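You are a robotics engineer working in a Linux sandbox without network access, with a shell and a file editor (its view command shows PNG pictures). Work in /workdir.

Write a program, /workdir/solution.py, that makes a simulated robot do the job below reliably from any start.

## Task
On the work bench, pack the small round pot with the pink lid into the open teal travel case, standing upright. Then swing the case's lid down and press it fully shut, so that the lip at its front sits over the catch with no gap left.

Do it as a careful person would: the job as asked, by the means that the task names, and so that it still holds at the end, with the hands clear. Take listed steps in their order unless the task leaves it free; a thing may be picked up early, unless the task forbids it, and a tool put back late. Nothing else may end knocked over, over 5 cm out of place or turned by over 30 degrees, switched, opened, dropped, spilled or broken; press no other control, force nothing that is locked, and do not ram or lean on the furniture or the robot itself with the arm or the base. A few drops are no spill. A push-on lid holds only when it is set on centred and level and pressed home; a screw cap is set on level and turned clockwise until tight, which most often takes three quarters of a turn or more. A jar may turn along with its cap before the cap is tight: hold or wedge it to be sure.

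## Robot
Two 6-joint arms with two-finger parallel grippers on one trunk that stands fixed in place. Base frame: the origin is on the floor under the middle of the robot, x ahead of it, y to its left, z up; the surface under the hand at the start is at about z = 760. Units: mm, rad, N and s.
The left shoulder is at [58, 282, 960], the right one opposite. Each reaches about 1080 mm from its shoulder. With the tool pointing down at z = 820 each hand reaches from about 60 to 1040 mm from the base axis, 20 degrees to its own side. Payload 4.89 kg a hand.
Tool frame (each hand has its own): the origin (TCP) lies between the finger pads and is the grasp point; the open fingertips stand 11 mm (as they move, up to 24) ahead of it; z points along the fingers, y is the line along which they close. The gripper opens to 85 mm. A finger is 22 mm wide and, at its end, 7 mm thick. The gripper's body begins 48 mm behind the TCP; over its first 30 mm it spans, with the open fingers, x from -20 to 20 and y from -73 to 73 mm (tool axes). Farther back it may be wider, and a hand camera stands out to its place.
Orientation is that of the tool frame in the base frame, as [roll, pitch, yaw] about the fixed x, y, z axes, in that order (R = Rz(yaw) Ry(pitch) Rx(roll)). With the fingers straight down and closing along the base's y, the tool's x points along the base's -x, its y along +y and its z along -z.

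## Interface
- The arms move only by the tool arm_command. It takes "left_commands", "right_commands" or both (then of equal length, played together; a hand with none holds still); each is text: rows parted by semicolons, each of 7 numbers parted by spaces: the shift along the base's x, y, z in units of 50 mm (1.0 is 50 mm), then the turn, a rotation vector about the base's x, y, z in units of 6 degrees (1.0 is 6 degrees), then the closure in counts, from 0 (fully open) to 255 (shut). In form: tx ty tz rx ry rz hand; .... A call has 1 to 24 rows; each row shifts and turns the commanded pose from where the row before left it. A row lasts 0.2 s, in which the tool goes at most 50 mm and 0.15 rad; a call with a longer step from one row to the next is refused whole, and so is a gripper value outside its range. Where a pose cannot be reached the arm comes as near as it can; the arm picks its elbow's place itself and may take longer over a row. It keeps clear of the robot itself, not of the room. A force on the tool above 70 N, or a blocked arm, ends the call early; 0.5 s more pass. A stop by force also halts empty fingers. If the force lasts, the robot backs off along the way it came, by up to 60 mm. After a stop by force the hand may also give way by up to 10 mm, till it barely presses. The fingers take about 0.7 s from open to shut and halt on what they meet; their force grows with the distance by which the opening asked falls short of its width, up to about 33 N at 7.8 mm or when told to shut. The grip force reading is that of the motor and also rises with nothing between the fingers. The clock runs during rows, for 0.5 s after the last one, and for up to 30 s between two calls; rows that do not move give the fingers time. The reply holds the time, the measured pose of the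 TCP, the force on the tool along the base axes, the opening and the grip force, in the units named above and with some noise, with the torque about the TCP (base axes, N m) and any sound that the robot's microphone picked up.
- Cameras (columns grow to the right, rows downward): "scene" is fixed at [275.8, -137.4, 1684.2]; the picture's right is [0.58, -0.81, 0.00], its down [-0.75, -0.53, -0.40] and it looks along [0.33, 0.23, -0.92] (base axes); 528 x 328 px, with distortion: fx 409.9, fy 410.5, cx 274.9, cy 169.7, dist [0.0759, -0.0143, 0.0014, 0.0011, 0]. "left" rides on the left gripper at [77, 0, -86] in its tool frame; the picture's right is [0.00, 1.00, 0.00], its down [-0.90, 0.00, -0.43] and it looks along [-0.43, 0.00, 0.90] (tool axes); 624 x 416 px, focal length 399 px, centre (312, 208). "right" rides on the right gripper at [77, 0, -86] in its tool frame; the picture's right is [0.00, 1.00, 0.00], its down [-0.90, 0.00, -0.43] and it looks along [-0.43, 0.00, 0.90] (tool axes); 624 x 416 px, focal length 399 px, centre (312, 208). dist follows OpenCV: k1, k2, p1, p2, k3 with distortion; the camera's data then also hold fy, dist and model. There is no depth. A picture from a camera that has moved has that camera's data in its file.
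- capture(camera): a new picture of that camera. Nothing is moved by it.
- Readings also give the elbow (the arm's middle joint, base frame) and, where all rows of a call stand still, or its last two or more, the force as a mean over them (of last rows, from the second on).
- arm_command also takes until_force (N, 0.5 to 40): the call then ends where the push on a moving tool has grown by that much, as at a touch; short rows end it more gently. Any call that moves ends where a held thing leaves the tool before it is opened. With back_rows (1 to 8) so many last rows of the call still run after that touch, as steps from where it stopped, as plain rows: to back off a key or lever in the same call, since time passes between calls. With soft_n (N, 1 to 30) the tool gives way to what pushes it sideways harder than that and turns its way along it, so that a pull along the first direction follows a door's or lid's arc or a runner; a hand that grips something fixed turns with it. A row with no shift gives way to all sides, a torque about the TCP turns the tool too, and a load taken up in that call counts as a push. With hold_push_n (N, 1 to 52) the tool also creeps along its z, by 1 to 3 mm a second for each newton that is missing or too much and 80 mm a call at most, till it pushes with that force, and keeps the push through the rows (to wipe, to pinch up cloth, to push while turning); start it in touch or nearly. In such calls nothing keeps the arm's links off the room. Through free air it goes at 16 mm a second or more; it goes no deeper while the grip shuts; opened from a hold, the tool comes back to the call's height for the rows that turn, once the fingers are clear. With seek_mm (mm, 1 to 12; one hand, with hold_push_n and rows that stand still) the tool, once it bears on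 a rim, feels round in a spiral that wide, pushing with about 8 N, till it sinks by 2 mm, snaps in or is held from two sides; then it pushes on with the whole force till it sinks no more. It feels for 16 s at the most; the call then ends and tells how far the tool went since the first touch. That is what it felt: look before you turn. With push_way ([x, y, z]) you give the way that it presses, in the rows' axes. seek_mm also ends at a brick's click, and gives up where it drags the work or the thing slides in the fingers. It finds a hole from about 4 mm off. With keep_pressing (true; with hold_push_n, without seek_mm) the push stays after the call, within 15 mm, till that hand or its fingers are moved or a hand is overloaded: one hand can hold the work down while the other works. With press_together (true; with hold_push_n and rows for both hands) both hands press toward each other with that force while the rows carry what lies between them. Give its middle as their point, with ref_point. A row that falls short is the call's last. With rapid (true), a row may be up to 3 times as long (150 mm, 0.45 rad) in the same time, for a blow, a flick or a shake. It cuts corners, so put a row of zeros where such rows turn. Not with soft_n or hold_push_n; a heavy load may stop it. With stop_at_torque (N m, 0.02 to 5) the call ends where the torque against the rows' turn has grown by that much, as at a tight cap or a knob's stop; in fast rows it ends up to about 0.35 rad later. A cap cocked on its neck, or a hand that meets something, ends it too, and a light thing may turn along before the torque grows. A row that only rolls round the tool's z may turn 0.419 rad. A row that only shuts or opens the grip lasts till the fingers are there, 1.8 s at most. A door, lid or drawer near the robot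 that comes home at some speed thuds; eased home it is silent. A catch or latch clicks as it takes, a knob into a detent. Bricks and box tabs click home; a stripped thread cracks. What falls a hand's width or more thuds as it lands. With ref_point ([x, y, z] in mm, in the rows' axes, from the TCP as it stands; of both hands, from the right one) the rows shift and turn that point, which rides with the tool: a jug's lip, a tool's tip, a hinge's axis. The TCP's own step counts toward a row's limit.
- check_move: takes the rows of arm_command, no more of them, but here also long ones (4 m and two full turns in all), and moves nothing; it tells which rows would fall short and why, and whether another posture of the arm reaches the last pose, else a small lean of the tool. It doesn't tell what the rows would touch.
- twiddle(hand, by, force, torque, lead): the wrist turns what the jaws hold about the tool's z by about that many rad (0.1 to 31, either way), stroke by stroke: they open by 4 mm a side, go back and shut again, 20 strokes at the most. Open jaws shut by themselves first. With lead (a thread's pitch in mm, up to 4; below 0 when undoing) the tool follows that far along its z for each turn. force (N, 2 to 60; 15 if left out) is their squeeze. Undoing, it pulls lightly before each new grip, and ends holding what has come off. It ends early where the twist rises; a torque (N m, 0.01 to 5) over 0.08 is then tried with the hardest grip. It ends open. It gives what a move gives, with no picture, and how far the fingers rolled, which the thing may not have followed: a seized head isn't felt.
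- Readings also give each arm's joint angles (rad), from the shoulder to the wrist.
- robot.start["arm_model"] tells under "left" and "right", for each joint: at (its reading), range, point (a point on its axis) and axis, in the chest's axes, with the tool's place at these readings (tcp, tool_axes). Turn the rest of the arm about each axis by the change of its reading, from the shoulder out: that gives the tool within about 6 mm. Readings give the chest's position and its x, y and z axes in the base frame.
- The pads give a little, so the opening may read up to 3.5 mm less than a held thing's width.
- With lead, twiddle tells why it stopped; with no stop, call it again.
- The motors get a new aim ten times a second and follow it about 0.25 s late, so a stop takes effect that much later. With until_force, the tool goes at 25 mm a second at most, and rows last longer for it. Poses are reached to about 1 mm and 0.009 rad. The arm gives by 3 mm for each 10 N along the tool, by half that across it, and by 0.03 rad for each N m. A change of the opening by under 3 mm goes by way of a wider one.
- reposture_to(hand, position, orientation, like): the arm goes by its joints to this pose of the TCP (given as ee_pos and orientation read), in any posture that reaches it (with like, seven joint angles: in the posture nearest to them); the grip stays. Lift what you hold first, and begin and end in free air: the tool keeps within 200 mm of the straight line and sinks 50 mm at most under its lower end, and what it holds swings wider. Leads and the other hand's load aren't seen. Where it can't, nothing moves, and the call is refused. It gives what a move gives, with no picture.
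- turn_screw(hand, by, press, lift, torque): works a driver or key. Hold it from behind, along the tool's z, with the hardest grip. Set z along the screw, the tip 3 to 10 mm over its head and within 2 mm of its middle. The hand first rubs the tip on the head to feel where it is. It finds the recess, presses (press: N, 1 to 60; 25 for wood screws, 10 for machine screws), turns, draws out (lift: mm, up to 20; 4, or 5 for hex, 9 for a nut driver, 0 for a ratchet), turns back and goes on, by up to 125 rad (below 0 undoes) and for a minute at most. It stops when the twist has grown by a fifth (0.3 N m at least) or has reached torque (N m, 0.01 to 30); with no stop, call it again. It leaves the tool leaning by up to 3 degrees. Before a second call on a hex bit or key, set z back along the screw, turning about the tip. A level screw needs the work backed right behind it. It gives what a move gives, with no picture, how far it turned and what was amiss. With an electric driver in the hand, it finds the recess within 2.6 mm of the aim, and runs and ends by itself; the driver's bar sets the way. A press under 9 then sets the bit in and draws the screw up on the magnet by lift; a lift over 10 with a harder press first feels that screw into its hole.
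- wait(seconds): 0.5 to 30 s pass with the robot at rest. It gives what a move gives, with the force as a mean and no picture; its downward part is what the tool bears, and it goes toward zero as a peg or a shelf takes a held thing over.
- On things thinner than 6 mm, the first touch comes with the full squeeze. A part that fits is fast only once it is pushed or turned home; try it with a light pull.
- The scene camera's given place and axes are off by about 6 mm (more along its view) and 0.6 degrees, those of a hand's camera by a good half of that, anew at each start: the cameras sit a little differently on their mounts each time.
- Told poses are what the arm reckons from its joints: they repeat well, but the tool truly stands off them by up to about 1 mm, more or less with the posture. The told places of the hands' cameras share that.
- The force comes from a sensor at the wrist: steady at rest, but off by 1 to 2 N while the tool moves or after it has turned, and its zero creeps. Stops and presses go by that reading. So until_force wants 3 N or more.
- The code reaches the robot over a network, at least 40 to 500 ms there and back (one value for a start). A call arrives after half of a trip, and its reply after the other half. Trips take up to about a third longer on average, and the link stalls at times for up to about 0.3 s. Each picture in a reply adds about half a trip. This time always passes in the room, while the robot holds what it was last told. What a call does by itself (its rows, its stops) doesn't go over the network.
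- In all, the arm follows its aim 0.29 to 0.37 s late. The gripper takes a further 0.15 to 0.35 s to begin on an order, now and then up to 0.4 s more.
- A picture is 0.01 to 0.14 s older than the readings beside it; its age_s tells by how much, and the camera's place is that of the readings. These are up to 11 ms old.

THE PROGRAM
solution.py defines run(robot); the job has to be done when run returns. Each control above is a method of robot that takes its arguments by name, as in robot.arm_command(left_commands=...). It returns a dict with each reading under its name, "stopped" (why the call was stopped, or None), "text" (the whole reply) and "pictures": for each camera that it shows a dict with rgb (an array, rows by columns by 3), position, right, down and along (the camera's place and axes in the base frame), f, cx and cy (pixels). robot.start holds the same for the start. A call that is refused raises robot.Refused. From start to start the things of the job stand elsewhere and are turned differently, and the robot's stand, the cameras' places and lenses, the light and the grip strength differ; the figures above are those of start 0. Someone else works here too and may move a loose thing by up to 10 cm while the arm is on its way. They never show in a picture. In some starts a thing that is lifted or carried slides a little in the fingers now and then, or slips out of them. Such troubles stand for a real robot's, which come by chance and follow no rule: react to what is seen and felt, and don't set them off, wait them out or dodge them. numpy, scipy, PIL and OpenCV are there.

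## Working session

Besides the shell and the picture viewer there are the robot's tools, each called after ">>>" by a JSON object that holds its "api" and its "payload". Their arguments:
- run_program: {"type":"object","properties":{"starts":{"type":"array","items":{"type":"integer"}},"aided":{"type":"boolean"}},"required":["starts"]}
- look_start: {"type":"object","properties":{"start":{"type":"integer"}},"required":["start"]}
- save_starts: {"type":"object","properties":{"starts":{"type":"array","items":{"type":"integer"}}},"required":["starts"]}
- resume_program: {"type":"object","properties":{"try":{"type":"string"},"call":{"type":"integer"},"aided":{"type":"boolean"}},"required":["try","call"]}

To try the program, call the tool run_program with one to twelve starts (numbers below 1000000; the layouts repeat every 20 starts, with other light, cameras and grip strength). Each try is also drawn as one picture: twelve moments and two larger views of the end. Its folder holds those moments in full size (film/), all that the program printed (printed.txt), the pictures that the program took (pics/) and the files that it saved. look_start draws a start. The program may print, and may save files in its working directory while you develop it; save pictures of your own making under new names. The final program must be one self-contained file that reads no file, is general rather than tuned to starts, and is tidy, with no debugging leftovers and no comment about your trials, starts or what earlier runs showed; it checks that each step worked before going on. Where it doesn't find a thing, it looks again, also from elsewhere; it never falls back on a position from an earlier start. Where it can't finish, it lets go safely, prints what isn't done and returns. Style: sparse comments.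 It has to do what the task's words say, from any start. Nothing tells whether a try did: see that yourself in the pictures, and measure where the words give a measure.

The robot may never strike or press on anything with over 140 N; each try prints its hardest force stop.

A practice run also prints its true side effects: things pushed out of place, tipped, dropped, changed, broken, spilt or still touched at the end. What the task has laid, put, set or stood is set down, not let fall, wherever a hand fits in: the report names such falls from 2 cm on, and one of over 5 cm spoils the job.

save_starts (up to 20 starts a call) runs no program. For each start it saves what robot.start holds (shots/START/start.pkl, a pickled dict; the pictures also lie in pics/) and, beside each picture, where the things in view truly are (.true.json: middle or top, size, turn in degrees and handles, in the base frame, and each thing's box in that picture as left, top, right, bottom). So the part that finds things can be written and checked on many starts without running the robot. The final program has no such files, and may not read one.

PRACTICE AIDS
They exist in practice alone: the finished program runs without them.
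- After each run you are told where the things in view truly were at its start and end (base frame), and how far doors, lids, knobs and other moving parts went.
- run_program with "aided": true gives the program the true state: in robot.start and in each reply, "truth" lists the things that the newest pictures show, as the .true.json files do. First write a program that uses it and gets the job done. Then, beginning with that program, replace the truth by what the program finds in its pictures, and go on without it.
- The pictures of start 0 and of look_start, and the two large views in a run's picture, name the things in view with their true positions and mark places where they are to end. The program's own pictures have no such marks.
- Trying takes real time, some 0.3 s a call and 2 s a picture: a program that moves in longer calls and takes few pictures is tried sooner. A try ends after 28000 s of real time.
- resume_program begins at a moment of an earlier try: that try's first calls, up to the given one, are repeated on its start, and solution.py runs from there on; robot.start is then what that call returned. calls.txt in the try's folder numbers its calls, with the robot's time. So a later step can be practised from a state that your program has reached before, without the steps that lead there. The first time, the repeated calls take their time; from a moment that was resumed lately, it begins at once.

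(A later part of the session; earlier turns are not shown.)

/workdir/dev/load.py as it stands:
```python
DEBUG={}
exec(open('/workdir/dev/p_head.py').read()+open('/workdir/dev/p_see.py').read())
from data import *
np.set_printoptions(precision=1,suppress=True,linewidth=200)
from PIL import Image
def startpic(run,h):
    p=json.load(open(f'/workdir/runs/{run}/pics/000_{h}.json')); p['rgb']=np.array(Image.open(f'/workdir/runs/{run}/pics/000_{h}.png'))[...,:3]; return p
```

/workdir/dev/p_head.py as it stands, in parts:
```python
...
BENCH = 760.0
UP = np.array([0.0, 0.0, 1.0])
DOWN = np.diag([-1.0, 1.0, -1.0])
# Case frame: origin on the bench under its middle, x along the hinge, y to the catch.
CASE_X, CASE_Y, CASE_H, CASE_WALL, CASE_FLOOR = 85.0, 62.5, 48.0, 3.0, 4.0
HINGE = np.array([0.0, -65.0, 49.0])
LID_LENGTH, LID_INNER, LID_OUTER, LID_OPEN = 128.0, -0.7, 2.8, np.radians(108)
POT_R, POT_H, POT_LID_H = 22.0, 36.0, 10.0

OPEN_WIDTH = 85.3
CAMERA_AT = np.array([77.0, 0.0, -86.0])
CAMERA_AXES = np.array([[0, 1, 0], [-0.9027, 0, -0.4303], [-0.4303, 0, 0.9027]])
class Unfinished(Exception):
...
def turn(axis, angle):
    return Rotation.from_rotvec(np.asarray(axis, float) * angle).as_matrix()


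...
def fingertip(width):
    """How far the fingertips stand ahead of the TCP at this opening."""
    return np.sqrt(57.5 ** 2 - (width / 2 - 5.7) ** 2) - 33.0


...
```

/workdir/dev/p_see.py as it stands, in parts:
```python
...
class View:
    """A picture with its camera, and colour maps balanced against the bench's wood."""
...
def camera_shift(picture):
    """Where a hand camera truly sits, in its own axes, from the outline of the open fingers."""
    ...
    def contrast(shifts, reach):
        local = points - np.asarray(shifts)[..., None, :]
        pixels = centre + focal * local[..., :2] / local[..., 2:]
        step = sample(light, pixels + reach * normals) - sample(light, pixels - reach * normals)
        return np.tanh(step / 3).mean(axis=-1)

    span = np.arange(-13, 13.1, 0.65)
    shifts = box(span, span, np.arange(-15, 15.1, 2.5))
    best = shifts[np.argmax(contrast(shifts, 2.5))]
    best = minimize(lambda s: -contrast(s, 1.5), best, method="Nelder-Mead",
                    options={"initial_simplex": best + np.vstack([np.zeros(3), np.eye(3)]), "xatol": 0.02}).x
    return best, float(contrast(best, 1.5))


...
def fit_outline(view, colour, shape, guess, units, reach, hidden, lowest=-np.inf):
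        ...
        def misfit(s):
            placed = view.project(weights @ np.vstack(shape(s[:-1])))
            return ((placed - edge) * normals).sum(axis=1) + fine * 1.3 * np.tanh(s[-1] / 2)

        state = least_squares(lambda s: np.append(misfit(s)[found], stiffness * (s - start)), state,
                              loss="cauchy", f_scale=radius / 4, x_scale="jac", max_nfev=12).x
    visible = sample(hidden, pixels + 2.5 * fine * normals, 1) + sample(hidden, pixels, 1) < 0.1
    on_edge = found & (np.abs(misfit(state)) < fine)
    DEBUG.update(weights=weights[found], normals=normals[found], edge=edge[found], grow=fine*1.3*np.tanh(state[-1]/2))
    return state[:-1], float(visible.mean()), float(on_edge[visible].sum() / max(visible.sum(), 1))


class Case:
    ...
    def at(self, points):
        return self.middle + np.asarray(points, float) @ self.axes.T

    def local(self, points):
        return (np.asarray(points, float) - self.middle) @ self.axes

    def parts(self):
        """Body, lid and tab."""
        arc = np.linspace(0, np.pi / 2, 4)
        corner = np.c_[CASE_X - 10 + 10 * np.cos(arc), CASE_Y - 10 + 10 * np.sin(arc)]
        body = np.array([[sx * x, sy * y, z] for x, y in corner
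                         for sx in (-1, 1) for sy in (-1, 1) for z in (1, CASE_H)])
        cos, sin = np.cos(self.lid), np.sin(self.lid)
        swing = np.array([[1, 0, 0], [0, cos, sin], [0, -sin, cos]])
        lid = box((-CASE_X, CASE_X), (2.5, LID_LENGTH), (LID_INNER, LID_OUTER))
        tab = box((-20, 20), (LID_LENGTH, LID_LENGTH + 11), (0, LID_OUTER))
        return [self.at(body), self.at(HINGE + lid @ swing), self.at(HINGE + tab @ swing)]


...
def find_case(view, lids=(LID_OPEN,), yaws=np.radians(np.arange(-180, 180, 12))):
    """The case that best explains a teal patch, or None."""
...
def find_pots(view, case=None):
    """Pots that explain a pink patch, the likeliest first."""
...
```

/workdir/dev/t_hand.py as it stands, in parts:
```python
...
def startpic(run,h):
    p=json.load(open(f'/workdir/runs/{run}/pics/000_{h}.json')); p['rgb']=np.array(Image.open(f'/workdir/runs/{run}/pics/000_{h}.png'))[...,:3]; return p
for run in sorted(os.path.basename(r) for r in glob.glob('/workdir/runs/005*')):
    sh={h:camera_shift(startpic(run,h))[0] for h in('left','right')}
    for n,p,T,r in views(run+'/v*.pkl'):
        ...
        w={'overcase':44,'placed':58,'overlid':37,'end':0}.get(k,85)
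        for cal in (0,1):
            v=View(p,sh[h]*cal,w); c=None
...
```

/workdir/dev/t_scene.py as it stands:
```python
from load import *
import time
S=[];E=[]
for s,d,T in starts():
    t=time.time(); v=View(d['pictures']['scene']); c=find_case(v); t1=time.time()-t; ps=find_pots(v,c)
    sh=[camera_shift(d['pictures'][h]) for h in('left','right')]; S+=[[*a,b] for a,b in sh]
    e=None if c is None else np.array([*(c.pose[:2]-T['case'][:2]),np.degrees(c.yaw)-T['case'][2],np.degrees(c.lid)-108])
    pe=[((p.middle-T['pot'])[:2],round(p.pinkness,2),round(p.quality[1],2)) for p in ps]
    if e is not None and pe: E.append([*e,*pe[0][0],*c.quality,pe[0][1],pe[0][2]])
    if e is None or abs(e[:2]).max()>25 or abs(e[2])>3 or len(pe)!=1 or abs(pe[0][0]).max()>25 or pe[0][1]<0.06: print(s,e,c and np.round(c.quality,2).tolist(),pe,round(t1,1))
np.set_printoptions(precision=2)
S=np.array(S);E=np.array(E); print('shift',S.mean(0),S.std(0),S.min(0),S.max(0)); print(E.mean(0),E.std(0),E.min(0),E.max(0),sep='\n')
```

View /workdir/start0/pics/000_scene.png

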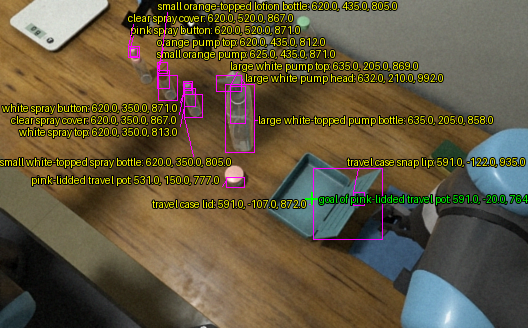

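```bash
cd /workdir/dev; python3 - <<'E'
import re
s=open('p_see.py').read()
s=s.replace("    DEBUG.update(weights=weights[found], normals=normals[found], edge=edge[found], grow=fine*1.3*np.tanh(state[-1]/2))\n","")
s=s.replace("CASE_X - 10 + 10 * np.cos(arc), CASE_Y - 10 + 10 * np.sin(arc)","CASE_X - 13 * (1 - np.cos(arc)), CASE_Y - 13 * (1 - np.sin(arc))")
s=s.replace("    return best, float(contrast(best, 1.5))","    return best + [0, 0.85, 0] if contrast(best, 1.5) > 0.35 else np.zeros(3)")
open('p_see.py','w').write(s)
s=open('p_head.py').read()
s=s.replace("85.0, 62.5, 48.0, 3.0, 4.0","85.5, 63.0, 48.0, 3.0, 4.0")
open('p_head.py','w').write(s)
for f in ('t_hand.py',):
    s=open(f).read().replace("camera_shift(startpic(run,h))[0]","camera_shift(startpic(run,h))").replace("for cal in (0,1)","for cal in (1,)"); open(f,'w').write(s)
s=open('t_scene.py').read().replace("    sh=[camera_shift(d['pictures'][h]) for h in('left','right')]; S+=[[*a,b] for a,b in sh]\n","").replace("S=np.array(S);E=np.array(E); print('shift',S.mean(0),S.std(0),S.min(0),S.max(0));","E=np.array(E);"); open('t_scene.py','w').write(s)
E
cat > p_job.py <<'E'


# ---------------------------------------------------------------- moving

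def rows_between(start, end, step, closure):
    shift = end[0] - start[0]
    spin = Rotation.from_matrix(end[1] @ start[1].T).as_rotvec()
    count = int(max(1, np.ceil(np.linalg.norm(shift) / step), np.ceil(np.linalg.norm(spin) / 0.12)))
    numbers = np.append(shift / 50, np.degrees(spin) / 6) / count
    return [" ".join(f"{n:.5f}" for n in numbers) + f" {closure}"] * count


class Arm:
    def __init__(self, robot, side):
        self.robot, self.side, self.closure = robot, side, 0
        self.camera_shift = camera_shift(robot.start["pictures"][side])
        self.read(robot.start)

    def read(self, reply):
        self.position = np.array(reply[f"{self.side}_ee_pos"], float)
        self.axes = Rotation.from_euler("xyz", reply[f"{self.side}_orientation"]).as_matrix()
        self.width = float(reply[f"{self.side}_grip_width"])

    def send(self, rows, **options):
        """Play the rows; False if they were stopped."""
        for first in range(0, len(rows), 24):
            reply = self.robot.arm_command(**{f"{self.side}_commands": ";".join(rows[first:first + 24])}, **options)
            self.read(reply)
            if reply["stopped"]:
                return False
        return True

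    def follow(self, poses, step=40, **options):
        """Go through (position, axes) poses; False if stopped or short of the last."""
        poses = [(self.position, self.axes)] + [(np.asarray(p, float), a) for p, a in poses]
        rows = [row for a, b in zip(poses, poses[1:]) for row in rows_between(a, b, step, self.closure)]
        return self.send(rows, **options) and np.linalg.norm(self.position - poses[-1][0]) < 8

    def move(self, position, axes=None, step=40, **options):
        return self.follow([(position, self.axes if axes is None else axes)], step, **options)

    def travel(self, position, axes):
        """Up, across above everything on the bench, and down."""
        height = max(TRAVEL, position[2])
        rise = [(level(self.position, TRAVEL), self.axes)] if self.position[2] < TRAVEL else []
        return self.follow(rise + [(level(position, height), axes), (position, axes)])

    def set_opening(self, width):
        self.closure = int(np.clip(round(255 * (1 - width / OPEN_WIDTH)), 0, 255))
        self.send([f"0 0 0 0 0 0 {self.closure}"])

    def look(self):
        picture = self.robot.capture(camera=self.side)["pictures"][self.side]
        return View(picture, self.camera_shift, self.width)

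    def look_at(self, target, axes, distance):
        self.travel(target - axes @ (CAMERA_AT + distance * CAMERA_AXES[2]), axes)
        return self.look()


def level(position, height):
    return np.array([position[0], position[1], height], float)


def hand_axes(yaw, lean=0.0):
    """Fingers down and closing along y, then leaned toward y and turned about the vertical."""
    return turn(UP, yaw) @ turn([1, 0, 0], -lean) @ DOWN


# ---------------------------------------------------------------- the job

class Job:
    def __init__(self, robot):
        self.robot = robot
        self.left, self.right = Arm(robot, "left"), Arm(robot, "right")
        self.case = None

    def scene(self):
        return View(self.robot.capture(camera="scene")["pictures"]["scene"])

    def search(self, arm):
        """Ever more views of the bench: the scene camera's, then the hand's from several places."""
        yield self.scene()
        side = 1 if arm is self.left else -1
        for x, y in ((500, 100), (500, -100), (700, 0), (350, 0), (500, 300)):
            yield arm.look_at(np.array([x + 60, side * y, BENCH]), DOWN, 560)
        self.park(arm)
        yield self.scene()

    def park(self, arm):
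        arm.travel(np.array([420, 380 if arm is self.left else -400, TRAVEL + 50]), DOWN)

    def search_case(self, lids):
        for view in self.search(self.right):
            case = find_case(view, lids)
            if case is not None:
                return case
        raise Unfinished("the case can't be found")

    def watch_case(self):
        """Post the right hand behind the lid, from where it sees the case whatever the left one does."""
        for _ in range(3):
            self.case = self.search_case([LID_OPEN])
            axes = turn([1, 0, 0], np.radians(15)) @ hand_axes(np.pi / 2)
            case = find_case(self.right.look_at(self.case.at(UP * CASE_H), axes, 560))
            if case is not None:
                self.case = case
                return
        raise Unfinished("the case can't be made out")

    def case_moved(self):
        before = self.case
        case = find_case(self.right.look()) or find_case(self.scene())
        if case is None:
            raise Unfinished("the case can't be made out")
        self.case = case
        note('case', case.pose)
        return np.abs(case.parts()[0] - before.parts()[0]).max() > 8

    def search_pot(self):
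        for view in self.search(self.left):
            pots = find_pots(view, self.case)
            if pots and pots[0].pinkness > 0.04:
                return pots[0]
        raise Unfinished("the pot can't be found")

    def pick(self, pot):
        hand = self.left
        axes = DOWN
        hand.set_opening(OPEN_WIDTH)
        hand.travel(level(pot.middle, TRAVEL), axes)
        for height in (TRAVEL, 950, 850, 850, BENCH + GRIP_H):
            if height < 850:
                hand.set_opening(72)
                if not hand.move(level(pot.middle, height), axes, until_force=5):
                    return False
            elif not hand.move(level(pot.middle, height), axes):
                return False
            pots = find_pots(hand.look(), self.case)
            note('pot', height, [(p.middle, p.pinkness) for p in pots])
            if not pots or (height < TRAVEL and np.linalg.norm(pots[0].middle - pot.middle) > 12):
                return False
            pot = pots[0]
        hand.set_opening(0)
        return self.holding()

    def holding(self):
        return abs(self.left.width - 2 * POT_R) < 5

    def place(self):
        hand = self.left
        height = BENCH + GRIP_H + CASE_H + 17
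        if not (hand.move(level(hand.position, height), step=15) and self.holding()):
            return False
        self.case_moved()
        for _ in range(6):
            axes = hand_axes(self.case.yaw - np.pi / 2)
            goal = level(self.case.middle, height)
            if np.linalg.norm(goal - hand.position) > 110:
                goal = (goal + hand.position) / 2
            if not (hand.move(goal, axes, step=20) and self.holding()):
                return False
            if not self.case_moved() and np.linalg.norm((self.case.middle - hand.position)[:2]) < 8:
                break
        floor = BENCH + CASE_FLOOR + GRIP_H
        hand.move(level(hand.position, floor + 18), step=5, until_force=4)
        if not self.holding():
            return False
        hand.move(level(hand.position, floor - 6), step=2, until_force=4)
        if not self.holding():
            return False
        hand.set_opening(58)
        return True

    def pack_pot(self):
        hand = self.left
        for _ in range(6):
            self.watch_case()
            placed = self.pick(self.search_pot()) and self.place()
            note('placed', placed)
            if not placed:
                hand.look(); self.right.look(); self.scene()
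                hand.set_opening(max(hand.width, 58))
            hand.move(level(hand.position, 960))
            hand.set_opening(OPEN_WIDTH)
            pots = find_pots(hand.look(), self.case)
            self.park(hand)
            if placed and pots and np.all(np.abs(self.case.local(pots[0].middle)[:2]) < [CASE_X - POT_R, CASE_Y - POT_R]):
                return
        raise Unfinished("the pot isn't in the case")

    def inspect_case(self, lids):
        for _ in range(3):
            view = self.right.look_at(self.case.at([0, -20, CASE_H]), hand_axes(self.case.yaw), 400)
            case = find_case(view, lids, self.case.yaw + np.radians(np.arange(-36, 37, 12)))
            if case is not None:
                self.case = case
                note('inspect', case.pose)
                return view
            self.case = self.search_case(lids)
        raise Unfinished("the case can't be made out")

    def astride(self, angle, back=0.0):
        """The hand's pose with the lid's edge between the fingers, against the front one."""
        lean = np.clip(np.pi / 2 - angle, -0.26, 0.26)
        slant = abs(np.pi / 2 - angle - lean)
        depth = min(24.0, (LID_GAP - 6 - 3.5 / np.cos(slant)) / max(np.tan(slant), 0.01))
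        axes = hand_axes(self.case.yaw, lean)
        edge = self.case.at(HINGE + [-45, LID_LENGTH * np.cos(angle), LID_LENGTH * np.sin(angle)])
        return edge - axes @ [0, LID_GAP / 2, fingertip(LID_GAP) - depth + back], axes

    def swing_lid(self):
        hand = self.right
        self.inspect_case([LID_OPEN])
        hand.set_opening(LID_GAP)
        start = self.case.lid - (LID_GAP / 2 - 2) / LID_LENGTH
        hand.move(*self.astride(start, back=60))
        case = find_case(hand.look(), [self.case.lid], [self.case.yaw])
        note('overlid', case and case.pose)
        hand.move(*self.astride(start), until_force=4)
        end = np.radians(10)
        hand.follow([self.astride(a) for a in np.linspace(start, end, 24)])
        hand.move(hand.position + hand.axes @ [0, 8, -6], step=3)
        hand.move(hand.position + UP * 80)
        hand.set_opening(OPEN_WIDTH)

    def touch(self, spot, force):
        hand = self.right
        top = self.case.at([*spot, HINGE[2] + LID_OUTER + fingertip(0)])
        hand.move(top + UP * 12, hand_axes(self.case.yaw))
        hand.move(top - UP * (4 + force / 2), step=1.5, until_force=force)
        height = hand.position[2]
        hand.move(top + UP * 20)
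        note('touch', spot, force, height)
        return height

    def press_lid(self):
        self.inspect_case([0.0])
        self.right.set_opening(0)
        self.right.move(self.case.at([0, 50, 130]), hand_axes(self.case.yaw))
        self.touch((0, 50), 3)
        self.touch((0, 50), 14)
        self.touch((0, 50), 3)
        self.touch((0, -45), 3)


def run(robot):
    job = Job(robot)
    try:
        job.pack_pot()
        job.swing_lid()
        job.press_lid()
    except (Unfinished, robot.Refused) as trouble:
        print("Not done:", trouble)
    job.park(job.right)
E
cat >> p_head.py <<'E'
E
python3 - <<'E'
s=open('/workdir/dev/p_head.py').read()
s=s.replace("OPEN_WIDTH = 85.3\n","TRAVEL, GRIP_H, LID_GAP = BENCH + 320, 28.0, 34.0\nOPEN_WIDTH = 85.3\n")
open('/workdir/dev/p_head.py','w').write(s)
E
cat > p_dev.py <<'E'


_LOG = []
def _f(v):
    if isinstance(v, np.ndarray): return str(np.round(v, 2 if len(v) == 4 else 1).tolist())
    if isinstance(v, (list, tuple)): return '(' + ', '.join(_f(x) for x in v) + ')'
    if isinstance(v, (float, np.floating)): return '%.2f' % v
    return str(v)
def note(*a):
    with open('log.txt', 'a') as f: f.write('      # ' + ' '.join(_f(x) for x in a) + '\n')
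class _Proxy:
    def __init__(s, r): s.r = r; s.start = r.start; s.Refused = r.Refused; s.n = 0; s.t = None; s.truth(r.start)
    def truth(s, l):
        if not l.get('truth'): return ''
        T = {x['name']: x for x in l['truth']}; o = []
        for k, n in (('pink-lidded travel pot', 'pot'), ('pink pot lid', 'plid'), ('case', 'case'), ('travel case lid', 'lid')):
            if k in T and not (n == 'plid' and 'pink-lidded travel pot' in T):
                x = T[k]; o.append(f"{n} {x['now']}" if n == 'lid' else f"{n} {x.get('centre', x.get('top'))} {x.get('tilt') if n != 'case' else x.get('yaw')}")
        t = ' | ' + ' '.join(o)
        if t == s.t: return ''
        s.t = t; return t
    def __getattr__(s, name):
        def call(**kw):
            try: l = getattr(s.r, name)(**kw)
            except s.Refused as e:
                note('REFUSED', name, e); raise
            s.n += 1
            if name == 'capture':
                line = 'capture ' + kw['camera']
                import pickle
                pickle.dump(dict(pic=l['pictures'][kw['camera']], truth=l.get('truth'), rest=dict(getattr(s, '_last', None) or {})) if False else dict(pic=l['pictures'][kw['camera']], truth=l.get('truth'), rest=s.__dict__.get('last', {})), open('v%03d_%s.pkl' % (s.n, kw['camera']), 'wb'))
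            elif name == 'check_move': line = 'check_move ' + l['text'][:200].replace('\n', ' ')
            else:
                s.last = {k: v for k, v in l.items() if k.startswith(('left', 'right'))}
                h = 'left' if 'left_commands' in kw or kw.get('hand') == 'left' else 'right'
                line = f"{h[0]} {l[h + '_ee_pos']} F{l[h + '_force']} w{l[h + '_grip_width']}" + (f" uf{kw['until_force']}" if 'until_force' in kw else '') + (f" STOP {l['stopped']}" if l['stopped'] else '') + (f" HEARD {l['heard']}" if l.get('heard') else '')
            with open('log.txt', 'a') as f: f.write(f"{s.n} [{l.get('clock')}] {line}{s.truth(l)}\n")
            return l
        return call
_run = run
def run(robot): _run(_Proxy(robot))
E
cat > build.sh <<'E'
#!/bin/bash
cd /workdir/dev
if [ "$1" = final ]; then cat p_head.py p_see.py p_job.py | grep -v '^ *note(' > ../solution.py; else cat p_head.py p_see.py p_job.py p_dev.py > ../solution.py; fi
python3 -c "import ast;ast.parse(open('/workdir/solution.py').read())"; wc -l ../solution.py
E
chmod +x build.sh; ./build.sh
```

```text
632 ../solution.py
```

>>> {"api": "run_program", "payload": {"starts": [100], "aided": true}}

```text
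start 100: the program ran to its end; ended at 94 s after 58 calls; force stops 0; side effects: none; picture: runs/009_start100/film.png
truly, at the start (base frame, mm): pink-lidded travel pot middle [531.0, 150.0, 777.0], turned 180.0 degrees; case top [591.0, -20.0, 764.0], turned 180.0 degrees; travel case lid middle [591.0, -107.0, 872.0], turned to 108.0 degrees (shut 0.0, open 108.0); travel case snap lip middle [591.0, -122.0, 935.0], slid to -0.0 (shut 0.0, open 2.0); large white pump head middle [632.0, 210.0, 992.0], slid to -0.0 (shut 0.0, open 14.0); large white pump top middle [635.0, 205.0, 869.0], turned -146.0 degrees; white spray button middle [620.0, 350.0, 871.0], slid to -0.0 (shut 0.0, open 5.0); clear spray cover middle [620.0, 350.0, 867.0], turned 165.0 degrees; large white-topped pump bottle middle [635.0, 205.0, 858.0], turned -146.0 degrees; white spray top middle [620.0, 350.0, 813.0], turned 165.0 degrees; travel case middle [591.0, -20.0, 784.0], turned 180.0 degrees; blue cleaning cloth middle [642.0, -262.0, 763.0], its own corners [[538.0, -164.0, 763.0], [542.0, -361.0, 763.0], [741.0, -357.0, 763.0], [736.0, -160.0, 764.0]], 100% lying open; pink pot lid middle [531.0, 150.0, 791.0], turned 180.0 degrees; small orange pump middle [625.0, 435.0, 871.0], slid to -0.0 (shut 0.0, open 6.0); small white-topped spray bottle middle [620.0, 350.0, 805.0], turned 165.0 degrees; orange pump top middle [620.0, 435.0, 812.0], turned 4.0 degrees
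truly, at the end (base frame, mm): pink-lidded travel pot middle [589.0, -18.0, 781.0], turned 90.0 degrees; case top [591.0, -20.0, 764.0], turned -180.0 degrees; travel case lid middle [591.0, -19.0, 810.0], turned to -0.0 degrees (shut 0.0, open 108.0); large white pump head middle [632.0, 210.0, 992.0], slid to -0.0 (shut 0.0, open 14.0); white spray button middle [620.0, 350.0, 871.0], slid to -0.0 (shut 0.0, open 5.0); clear spray cover middle [620.0, 350.0, 867.0], turned 165.0 degrees; small orange pump middle [625.0, 435.0, 871.0], slid to -0.0 (shut 0.0, open 6.0); large white pump top middle [635.0, 205.0, 869.0], turned -146.0 degrees; white spray top middle [620.0, 350.0, 813.0], turned 165.0 degrees; orange pump top middle [620.0, 435.0, 812.0], turned 4.0 degrees; pink spray button middle [620.0, 520.0, 871.0], slid to -0.0 (shut 0.0, open 5.0); clear spray cover middle [620.0, 520.0, 867.0], turned -170.0 degrees; pink spray top middle [620.0, 520.0, 813.0], turned -170.0 degrees; small white-topped spray bottle middle [620.0, 350.0, 805.0], turned 165.0 degrees; small orange-topped lotion bottle middle [620.0, 435.0, 805.0], turned 4.0 degrees; large white-topped pump bottle middle [635.0, 205.0, 858.0], turned -146.0 degrees
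truly, parts that move: travel case lid turns from 0 (shut) to 108 (open) degrees: 108 at the start, -0 to 108 on the way, -0 at the end; travel case snap lip slides from 0 (shut) to 2 (open) mm: -0 at the start, -0 to 0.3 on the way, 0 at the end; large white pump head slides from 0 (shut) to 14 (open) mm: -0 at the start, -0 to -0 on the way, -0 at the end; white spray button slides from 0 (shut) to 5 (open) mm: -0 at the start, -0 to -0 on the way, -0 at the end; small orange pump slides from 0 (shut) to 6 (open) mm: -0 at the start, -0 to -0 on the way, -0 at the end; pink spray button slides from 0 (shut) to 5 (open) mm: -0 at the start, -0 to -0 on the way, -0 at the end
```

```bash
cd /workdir; cat runs/009_start100/log.txt; ls runs/009_start100
```

```text
1 [None] capture scene
2 [4.4] r [595.1, -289.8, 1170.4] F[2.1, 1.9, -0.1] w85.3
3 [None] capture right
4 [None] capture scene
5 [5.9] l [513.9, 224.1, 1151.8] F[-0.3, -0.1, 0.5] w85.3
6 [7.4] l [535.0, 149.1, 1079.8] F[0.3, -0.1, -0.2] w85.3
7 [8.3] l [536.3, 148.2, 1080.0] F[0.0, -0.1, 0.1] w85.3
8 [None] capture left
      # pot 1080.00 (([529.6, 148.3, 778.0], 0.19), ([847.5, 273.1, 778.0], -0.02))
9 [10.2] l [528.9, 147.8, 950.5] F[-0.1, 0.3, 0.2] w85.3
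10 [None] capture left
      # pot 950 (([530.6, 149.5, 778.0], 0.18))
11 [11.7] l [531.0, 150.3, 850.3] F[0.5, -0.4, 0.5] w85.3
12 [None] capture left
      # pot 850 (([530.5, 149.9, 778.0], 0.18))
13 [12.8] l [530.5, 149.5, 849.5] F[0.0, -0.1, -0.1] w85.3
14 [None] capture left
      # pot 850 (([530.6, 149.7, 778.0], 0.19))
15 [14.3] l [530.6, 149.5, 849.6] F[0.2, 0.0, -0.1] w72.4
16 [17.5] l [530.4, 149.6, 788.0] F[0.5, -0.3, 0.1] w72.4 uf5
17 [None] capture left
      # pot 788.00 (([529.8, 150.3, 778.0], 0.16))
18 [19.9] l [530.4, 149.6, 788.0] F[0.5, 0.0, 0.1] w44.0 | pot [531.0, 149.0, 777.0] 0 case [591.0, -20.0, 764.0] 180.0 lid 108.0
19 [21.6] l [530.3, 149.7, 853.1] F[-0.1, 0.2, -0.6] w44.0 | pot [531.0, 149.0, 842.0] 0 case [591.0, -20.0, 764.0] 180.0 lid 108.0
20 [None] capture right
      # case [588.54, -16.38, 0.0, 1.9]
21 [25.5] l [560.0, 67.1, 853.4] F[2.6, -4.0, -0.3] w44.0 | pot [560.0, 66.0, 842.0] 0 case [591.0, -20.0, 764.0] 180.0 lid 108.0
22 [None] capture right | pot [559.0, 66.0, 842.0] 0 case [591.0, -20.0, 764.0] 180.0 lid 108.0
      # case [589.6, -17.33, 0.01, 1.89]
23 [27.6] l [589.7, -17.6, 852.5] F[2.8, -3.7, -0.2] w44.0 | pot [589.0, -18.0, 842.0] 0 case [591.0, -20.0, 764.0] 180.0 lid 108.0
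24 [None] capture right
      # case [589.81, -15.96, 0.01, 1.91]
25 [30.5] l [589.1, -17.0, 809.8] F[0.3, -0.2, -0.3] w44.0 uf4 | pot [589.0, -18.0, 799.0] 0 case [591.0, -20.0, 764.0] 180.0 lid 108.0
26 [33.5] l [589.5, -17.2, 792.1] F[-0.1, -0.1, 1.2] w44.0 uf4 STOP stopped in row 12 (left hand): the force on the tool changed by as much as was asked; the commanded pose now lies on the row's line, as far along as the tool got | pot [589.0, -18.0, 781.0] 0 case [591.0, -20.0, 764.0] 180.0 lid 108.0
27 [35.1] l [589.5, -17.2, 792.0] F[-0.1, -0.3, -0.5] w57.5
      # placed True
28 [36.8] l [589.5, -17.3, 959.6] F[-0.1, 0.2, -0.4] w57.5
29 [38.1] l [589.3, -17.3, 959.7] F[0.2, 0.2, -0.7] w85.3
30 [None] capture left
31 [42.9] l [419.6, 380.4, 1130.8] F[-2.1, 3.6, 0.3] w85.3
32 [46.6] r [494.2, -36.4, 1083.2] F[0.1, -0.3, -0.4] w85.3
33 [None] capture right
      # inspect [591.54, -18.54, 0.01, 1.89]
34 [48.6] r [494.2, -36.4, 1083.3] F[0.2, -0.1, -0.1] w34.3
35 [50.2] r [547.2, -137.7, 989.7] F[0.3, 0.4, -0.2] w34.3
36 [None] capture right
      # overlid [592.74, -19.76, 0.01, 1.89]
37 [53.5] r [547.6, -126.6, 930.1] F[-0.2, 0.0, 0.2] w34.3 uf4
38 [59.1] r [546.0, 29.8, 848.8] F[-0.3, -0.6, 0.1] w34.3 | pot [589.0, -18.0, 781.0] 0 case [591.0, -20.0, 764.0] -180.0 lid 7.4
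39 [60.6] r [545.6, 38.8, 852.7] F[-0.4, -0.6, -0.1] w34.3 | pot [589.0, -18.0, 781.0] 0 case [591.0, -20.0, 764.0] -180.0 lid 1.7
40 [61.8] r [545.8, 38.9, 932.9] F[-0.2, -0.7, 0.1] w34.3
41 [63.5] r [545.8, 38.9, 933.0] F[-0.2, -0.5, 0.0] w85.3
42 [65.8] r [496.8, -39.1, 1082.8] F[0.2, -0.1, -0.6] w85.3
43 [None] capture right
      # inspect [593.65, -19.43, 0.01, -0.03]
44 [68.0] r [496.8, -39.0, 1082.7] F[-0.3, -0.3, -0.5] w0.0
45 [69.9] r [593.6, 30.2, 890.7] F[-0.3, -0.3, -0.2] w0.0
46 [71.3] r [593.2, 30.2, 847.9] F[0.1, -0.5, -0.1] w0.0
47 [74.0] r [593.1, 30.3, 836.4] F[0.2, -0.5, 0.8] w0.0 uf3 STOP stopped in row 10 (right hand): the force on the tool changed by as much as was asked; the commanded pose now lies on the row's line, as far along as the tool got HEARD thud | pot [589.0, -18.0, 781.0] 0 case [591.0, -20.0, 764.0] -180.0 lid -0.0
48 [74.9] r [593.2, 30.4, 855.6] F[-0.4, -0.6, 0.1] w0.0
      # touch (0, 50) 3 836.40
49 [75.8] r [593.9, 31.2, 848.5] F[0.0, -0.2, 0.3] w0.0
50 [79.3] r [594.0, 31.5, 836.3] F[0.0, 0.3, 1.2] w0.0 uf14 STOP stopped in row 14 (right hand): the force on the tool changed by as much as was asked; the commanded pose now lies on the row's line, as far along as the tool got
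51 [80.2] r [593.2, 30.1, 855.1] F[-0.2, -0.1, -0.8] w0.0
      # touch (0, 50) 14 836.30
52 [81.2] r [592.8, 31.0, 848.8] F[0.6, 0.1, -0.2] w0.0
53 [84.0] r [593.2, 31.0, 836.2] F[-0.1, -0.5, 0.5] w0.0 uf3 STOP stopped in row 11 (right hand): the force on the tool changed by as much as was asked; the commanded pose now lies on the row's line, as far along as the tool got
54 [84.9] r [593.5, 30.2, 856.0] F[-0.3, -0.4, -0.3] w0.0
      # touch (0, 50) 3 836.20
55 [86.2] r [593.8, -64.3, 847.9] F[0.0, 0.1, -0.7] w0.0
56 [89.0] r [593.9, -64.1, 836.4] F[-0.1, -0.2, 0.9] w0.0 uf3 STOP stopped in row 11 (right hand): the force on the tool changed by as much as was asked; the commanded pose now lies on the row's line, as far along as the tool got
57 [89.9] r [593.9, -65.1, 855.9] F[0.0, 0.0, 0.2] w0.0
      # touch (0, -45) 3 836.40
58 [94.0] r [419.7, -399.7, 1130.3] F[0.5, -0.1, 0.4] w0.0
calls.txt
film
film.png
log.txt
pics
printed.txt
solution.py
v001_scene.pkl
v003_right.pkl
v004_scene.pkl
v008_left.pkl
v010_left.pkl
v012_left.pkl
v014_left.pkl
v017_left.pkl
v020_right.pkl
v022_right.pkl
v024_right.pkl
v030_left.pkl
v033_right.pkl
v036_right.pkl
v043_right.pkl
```

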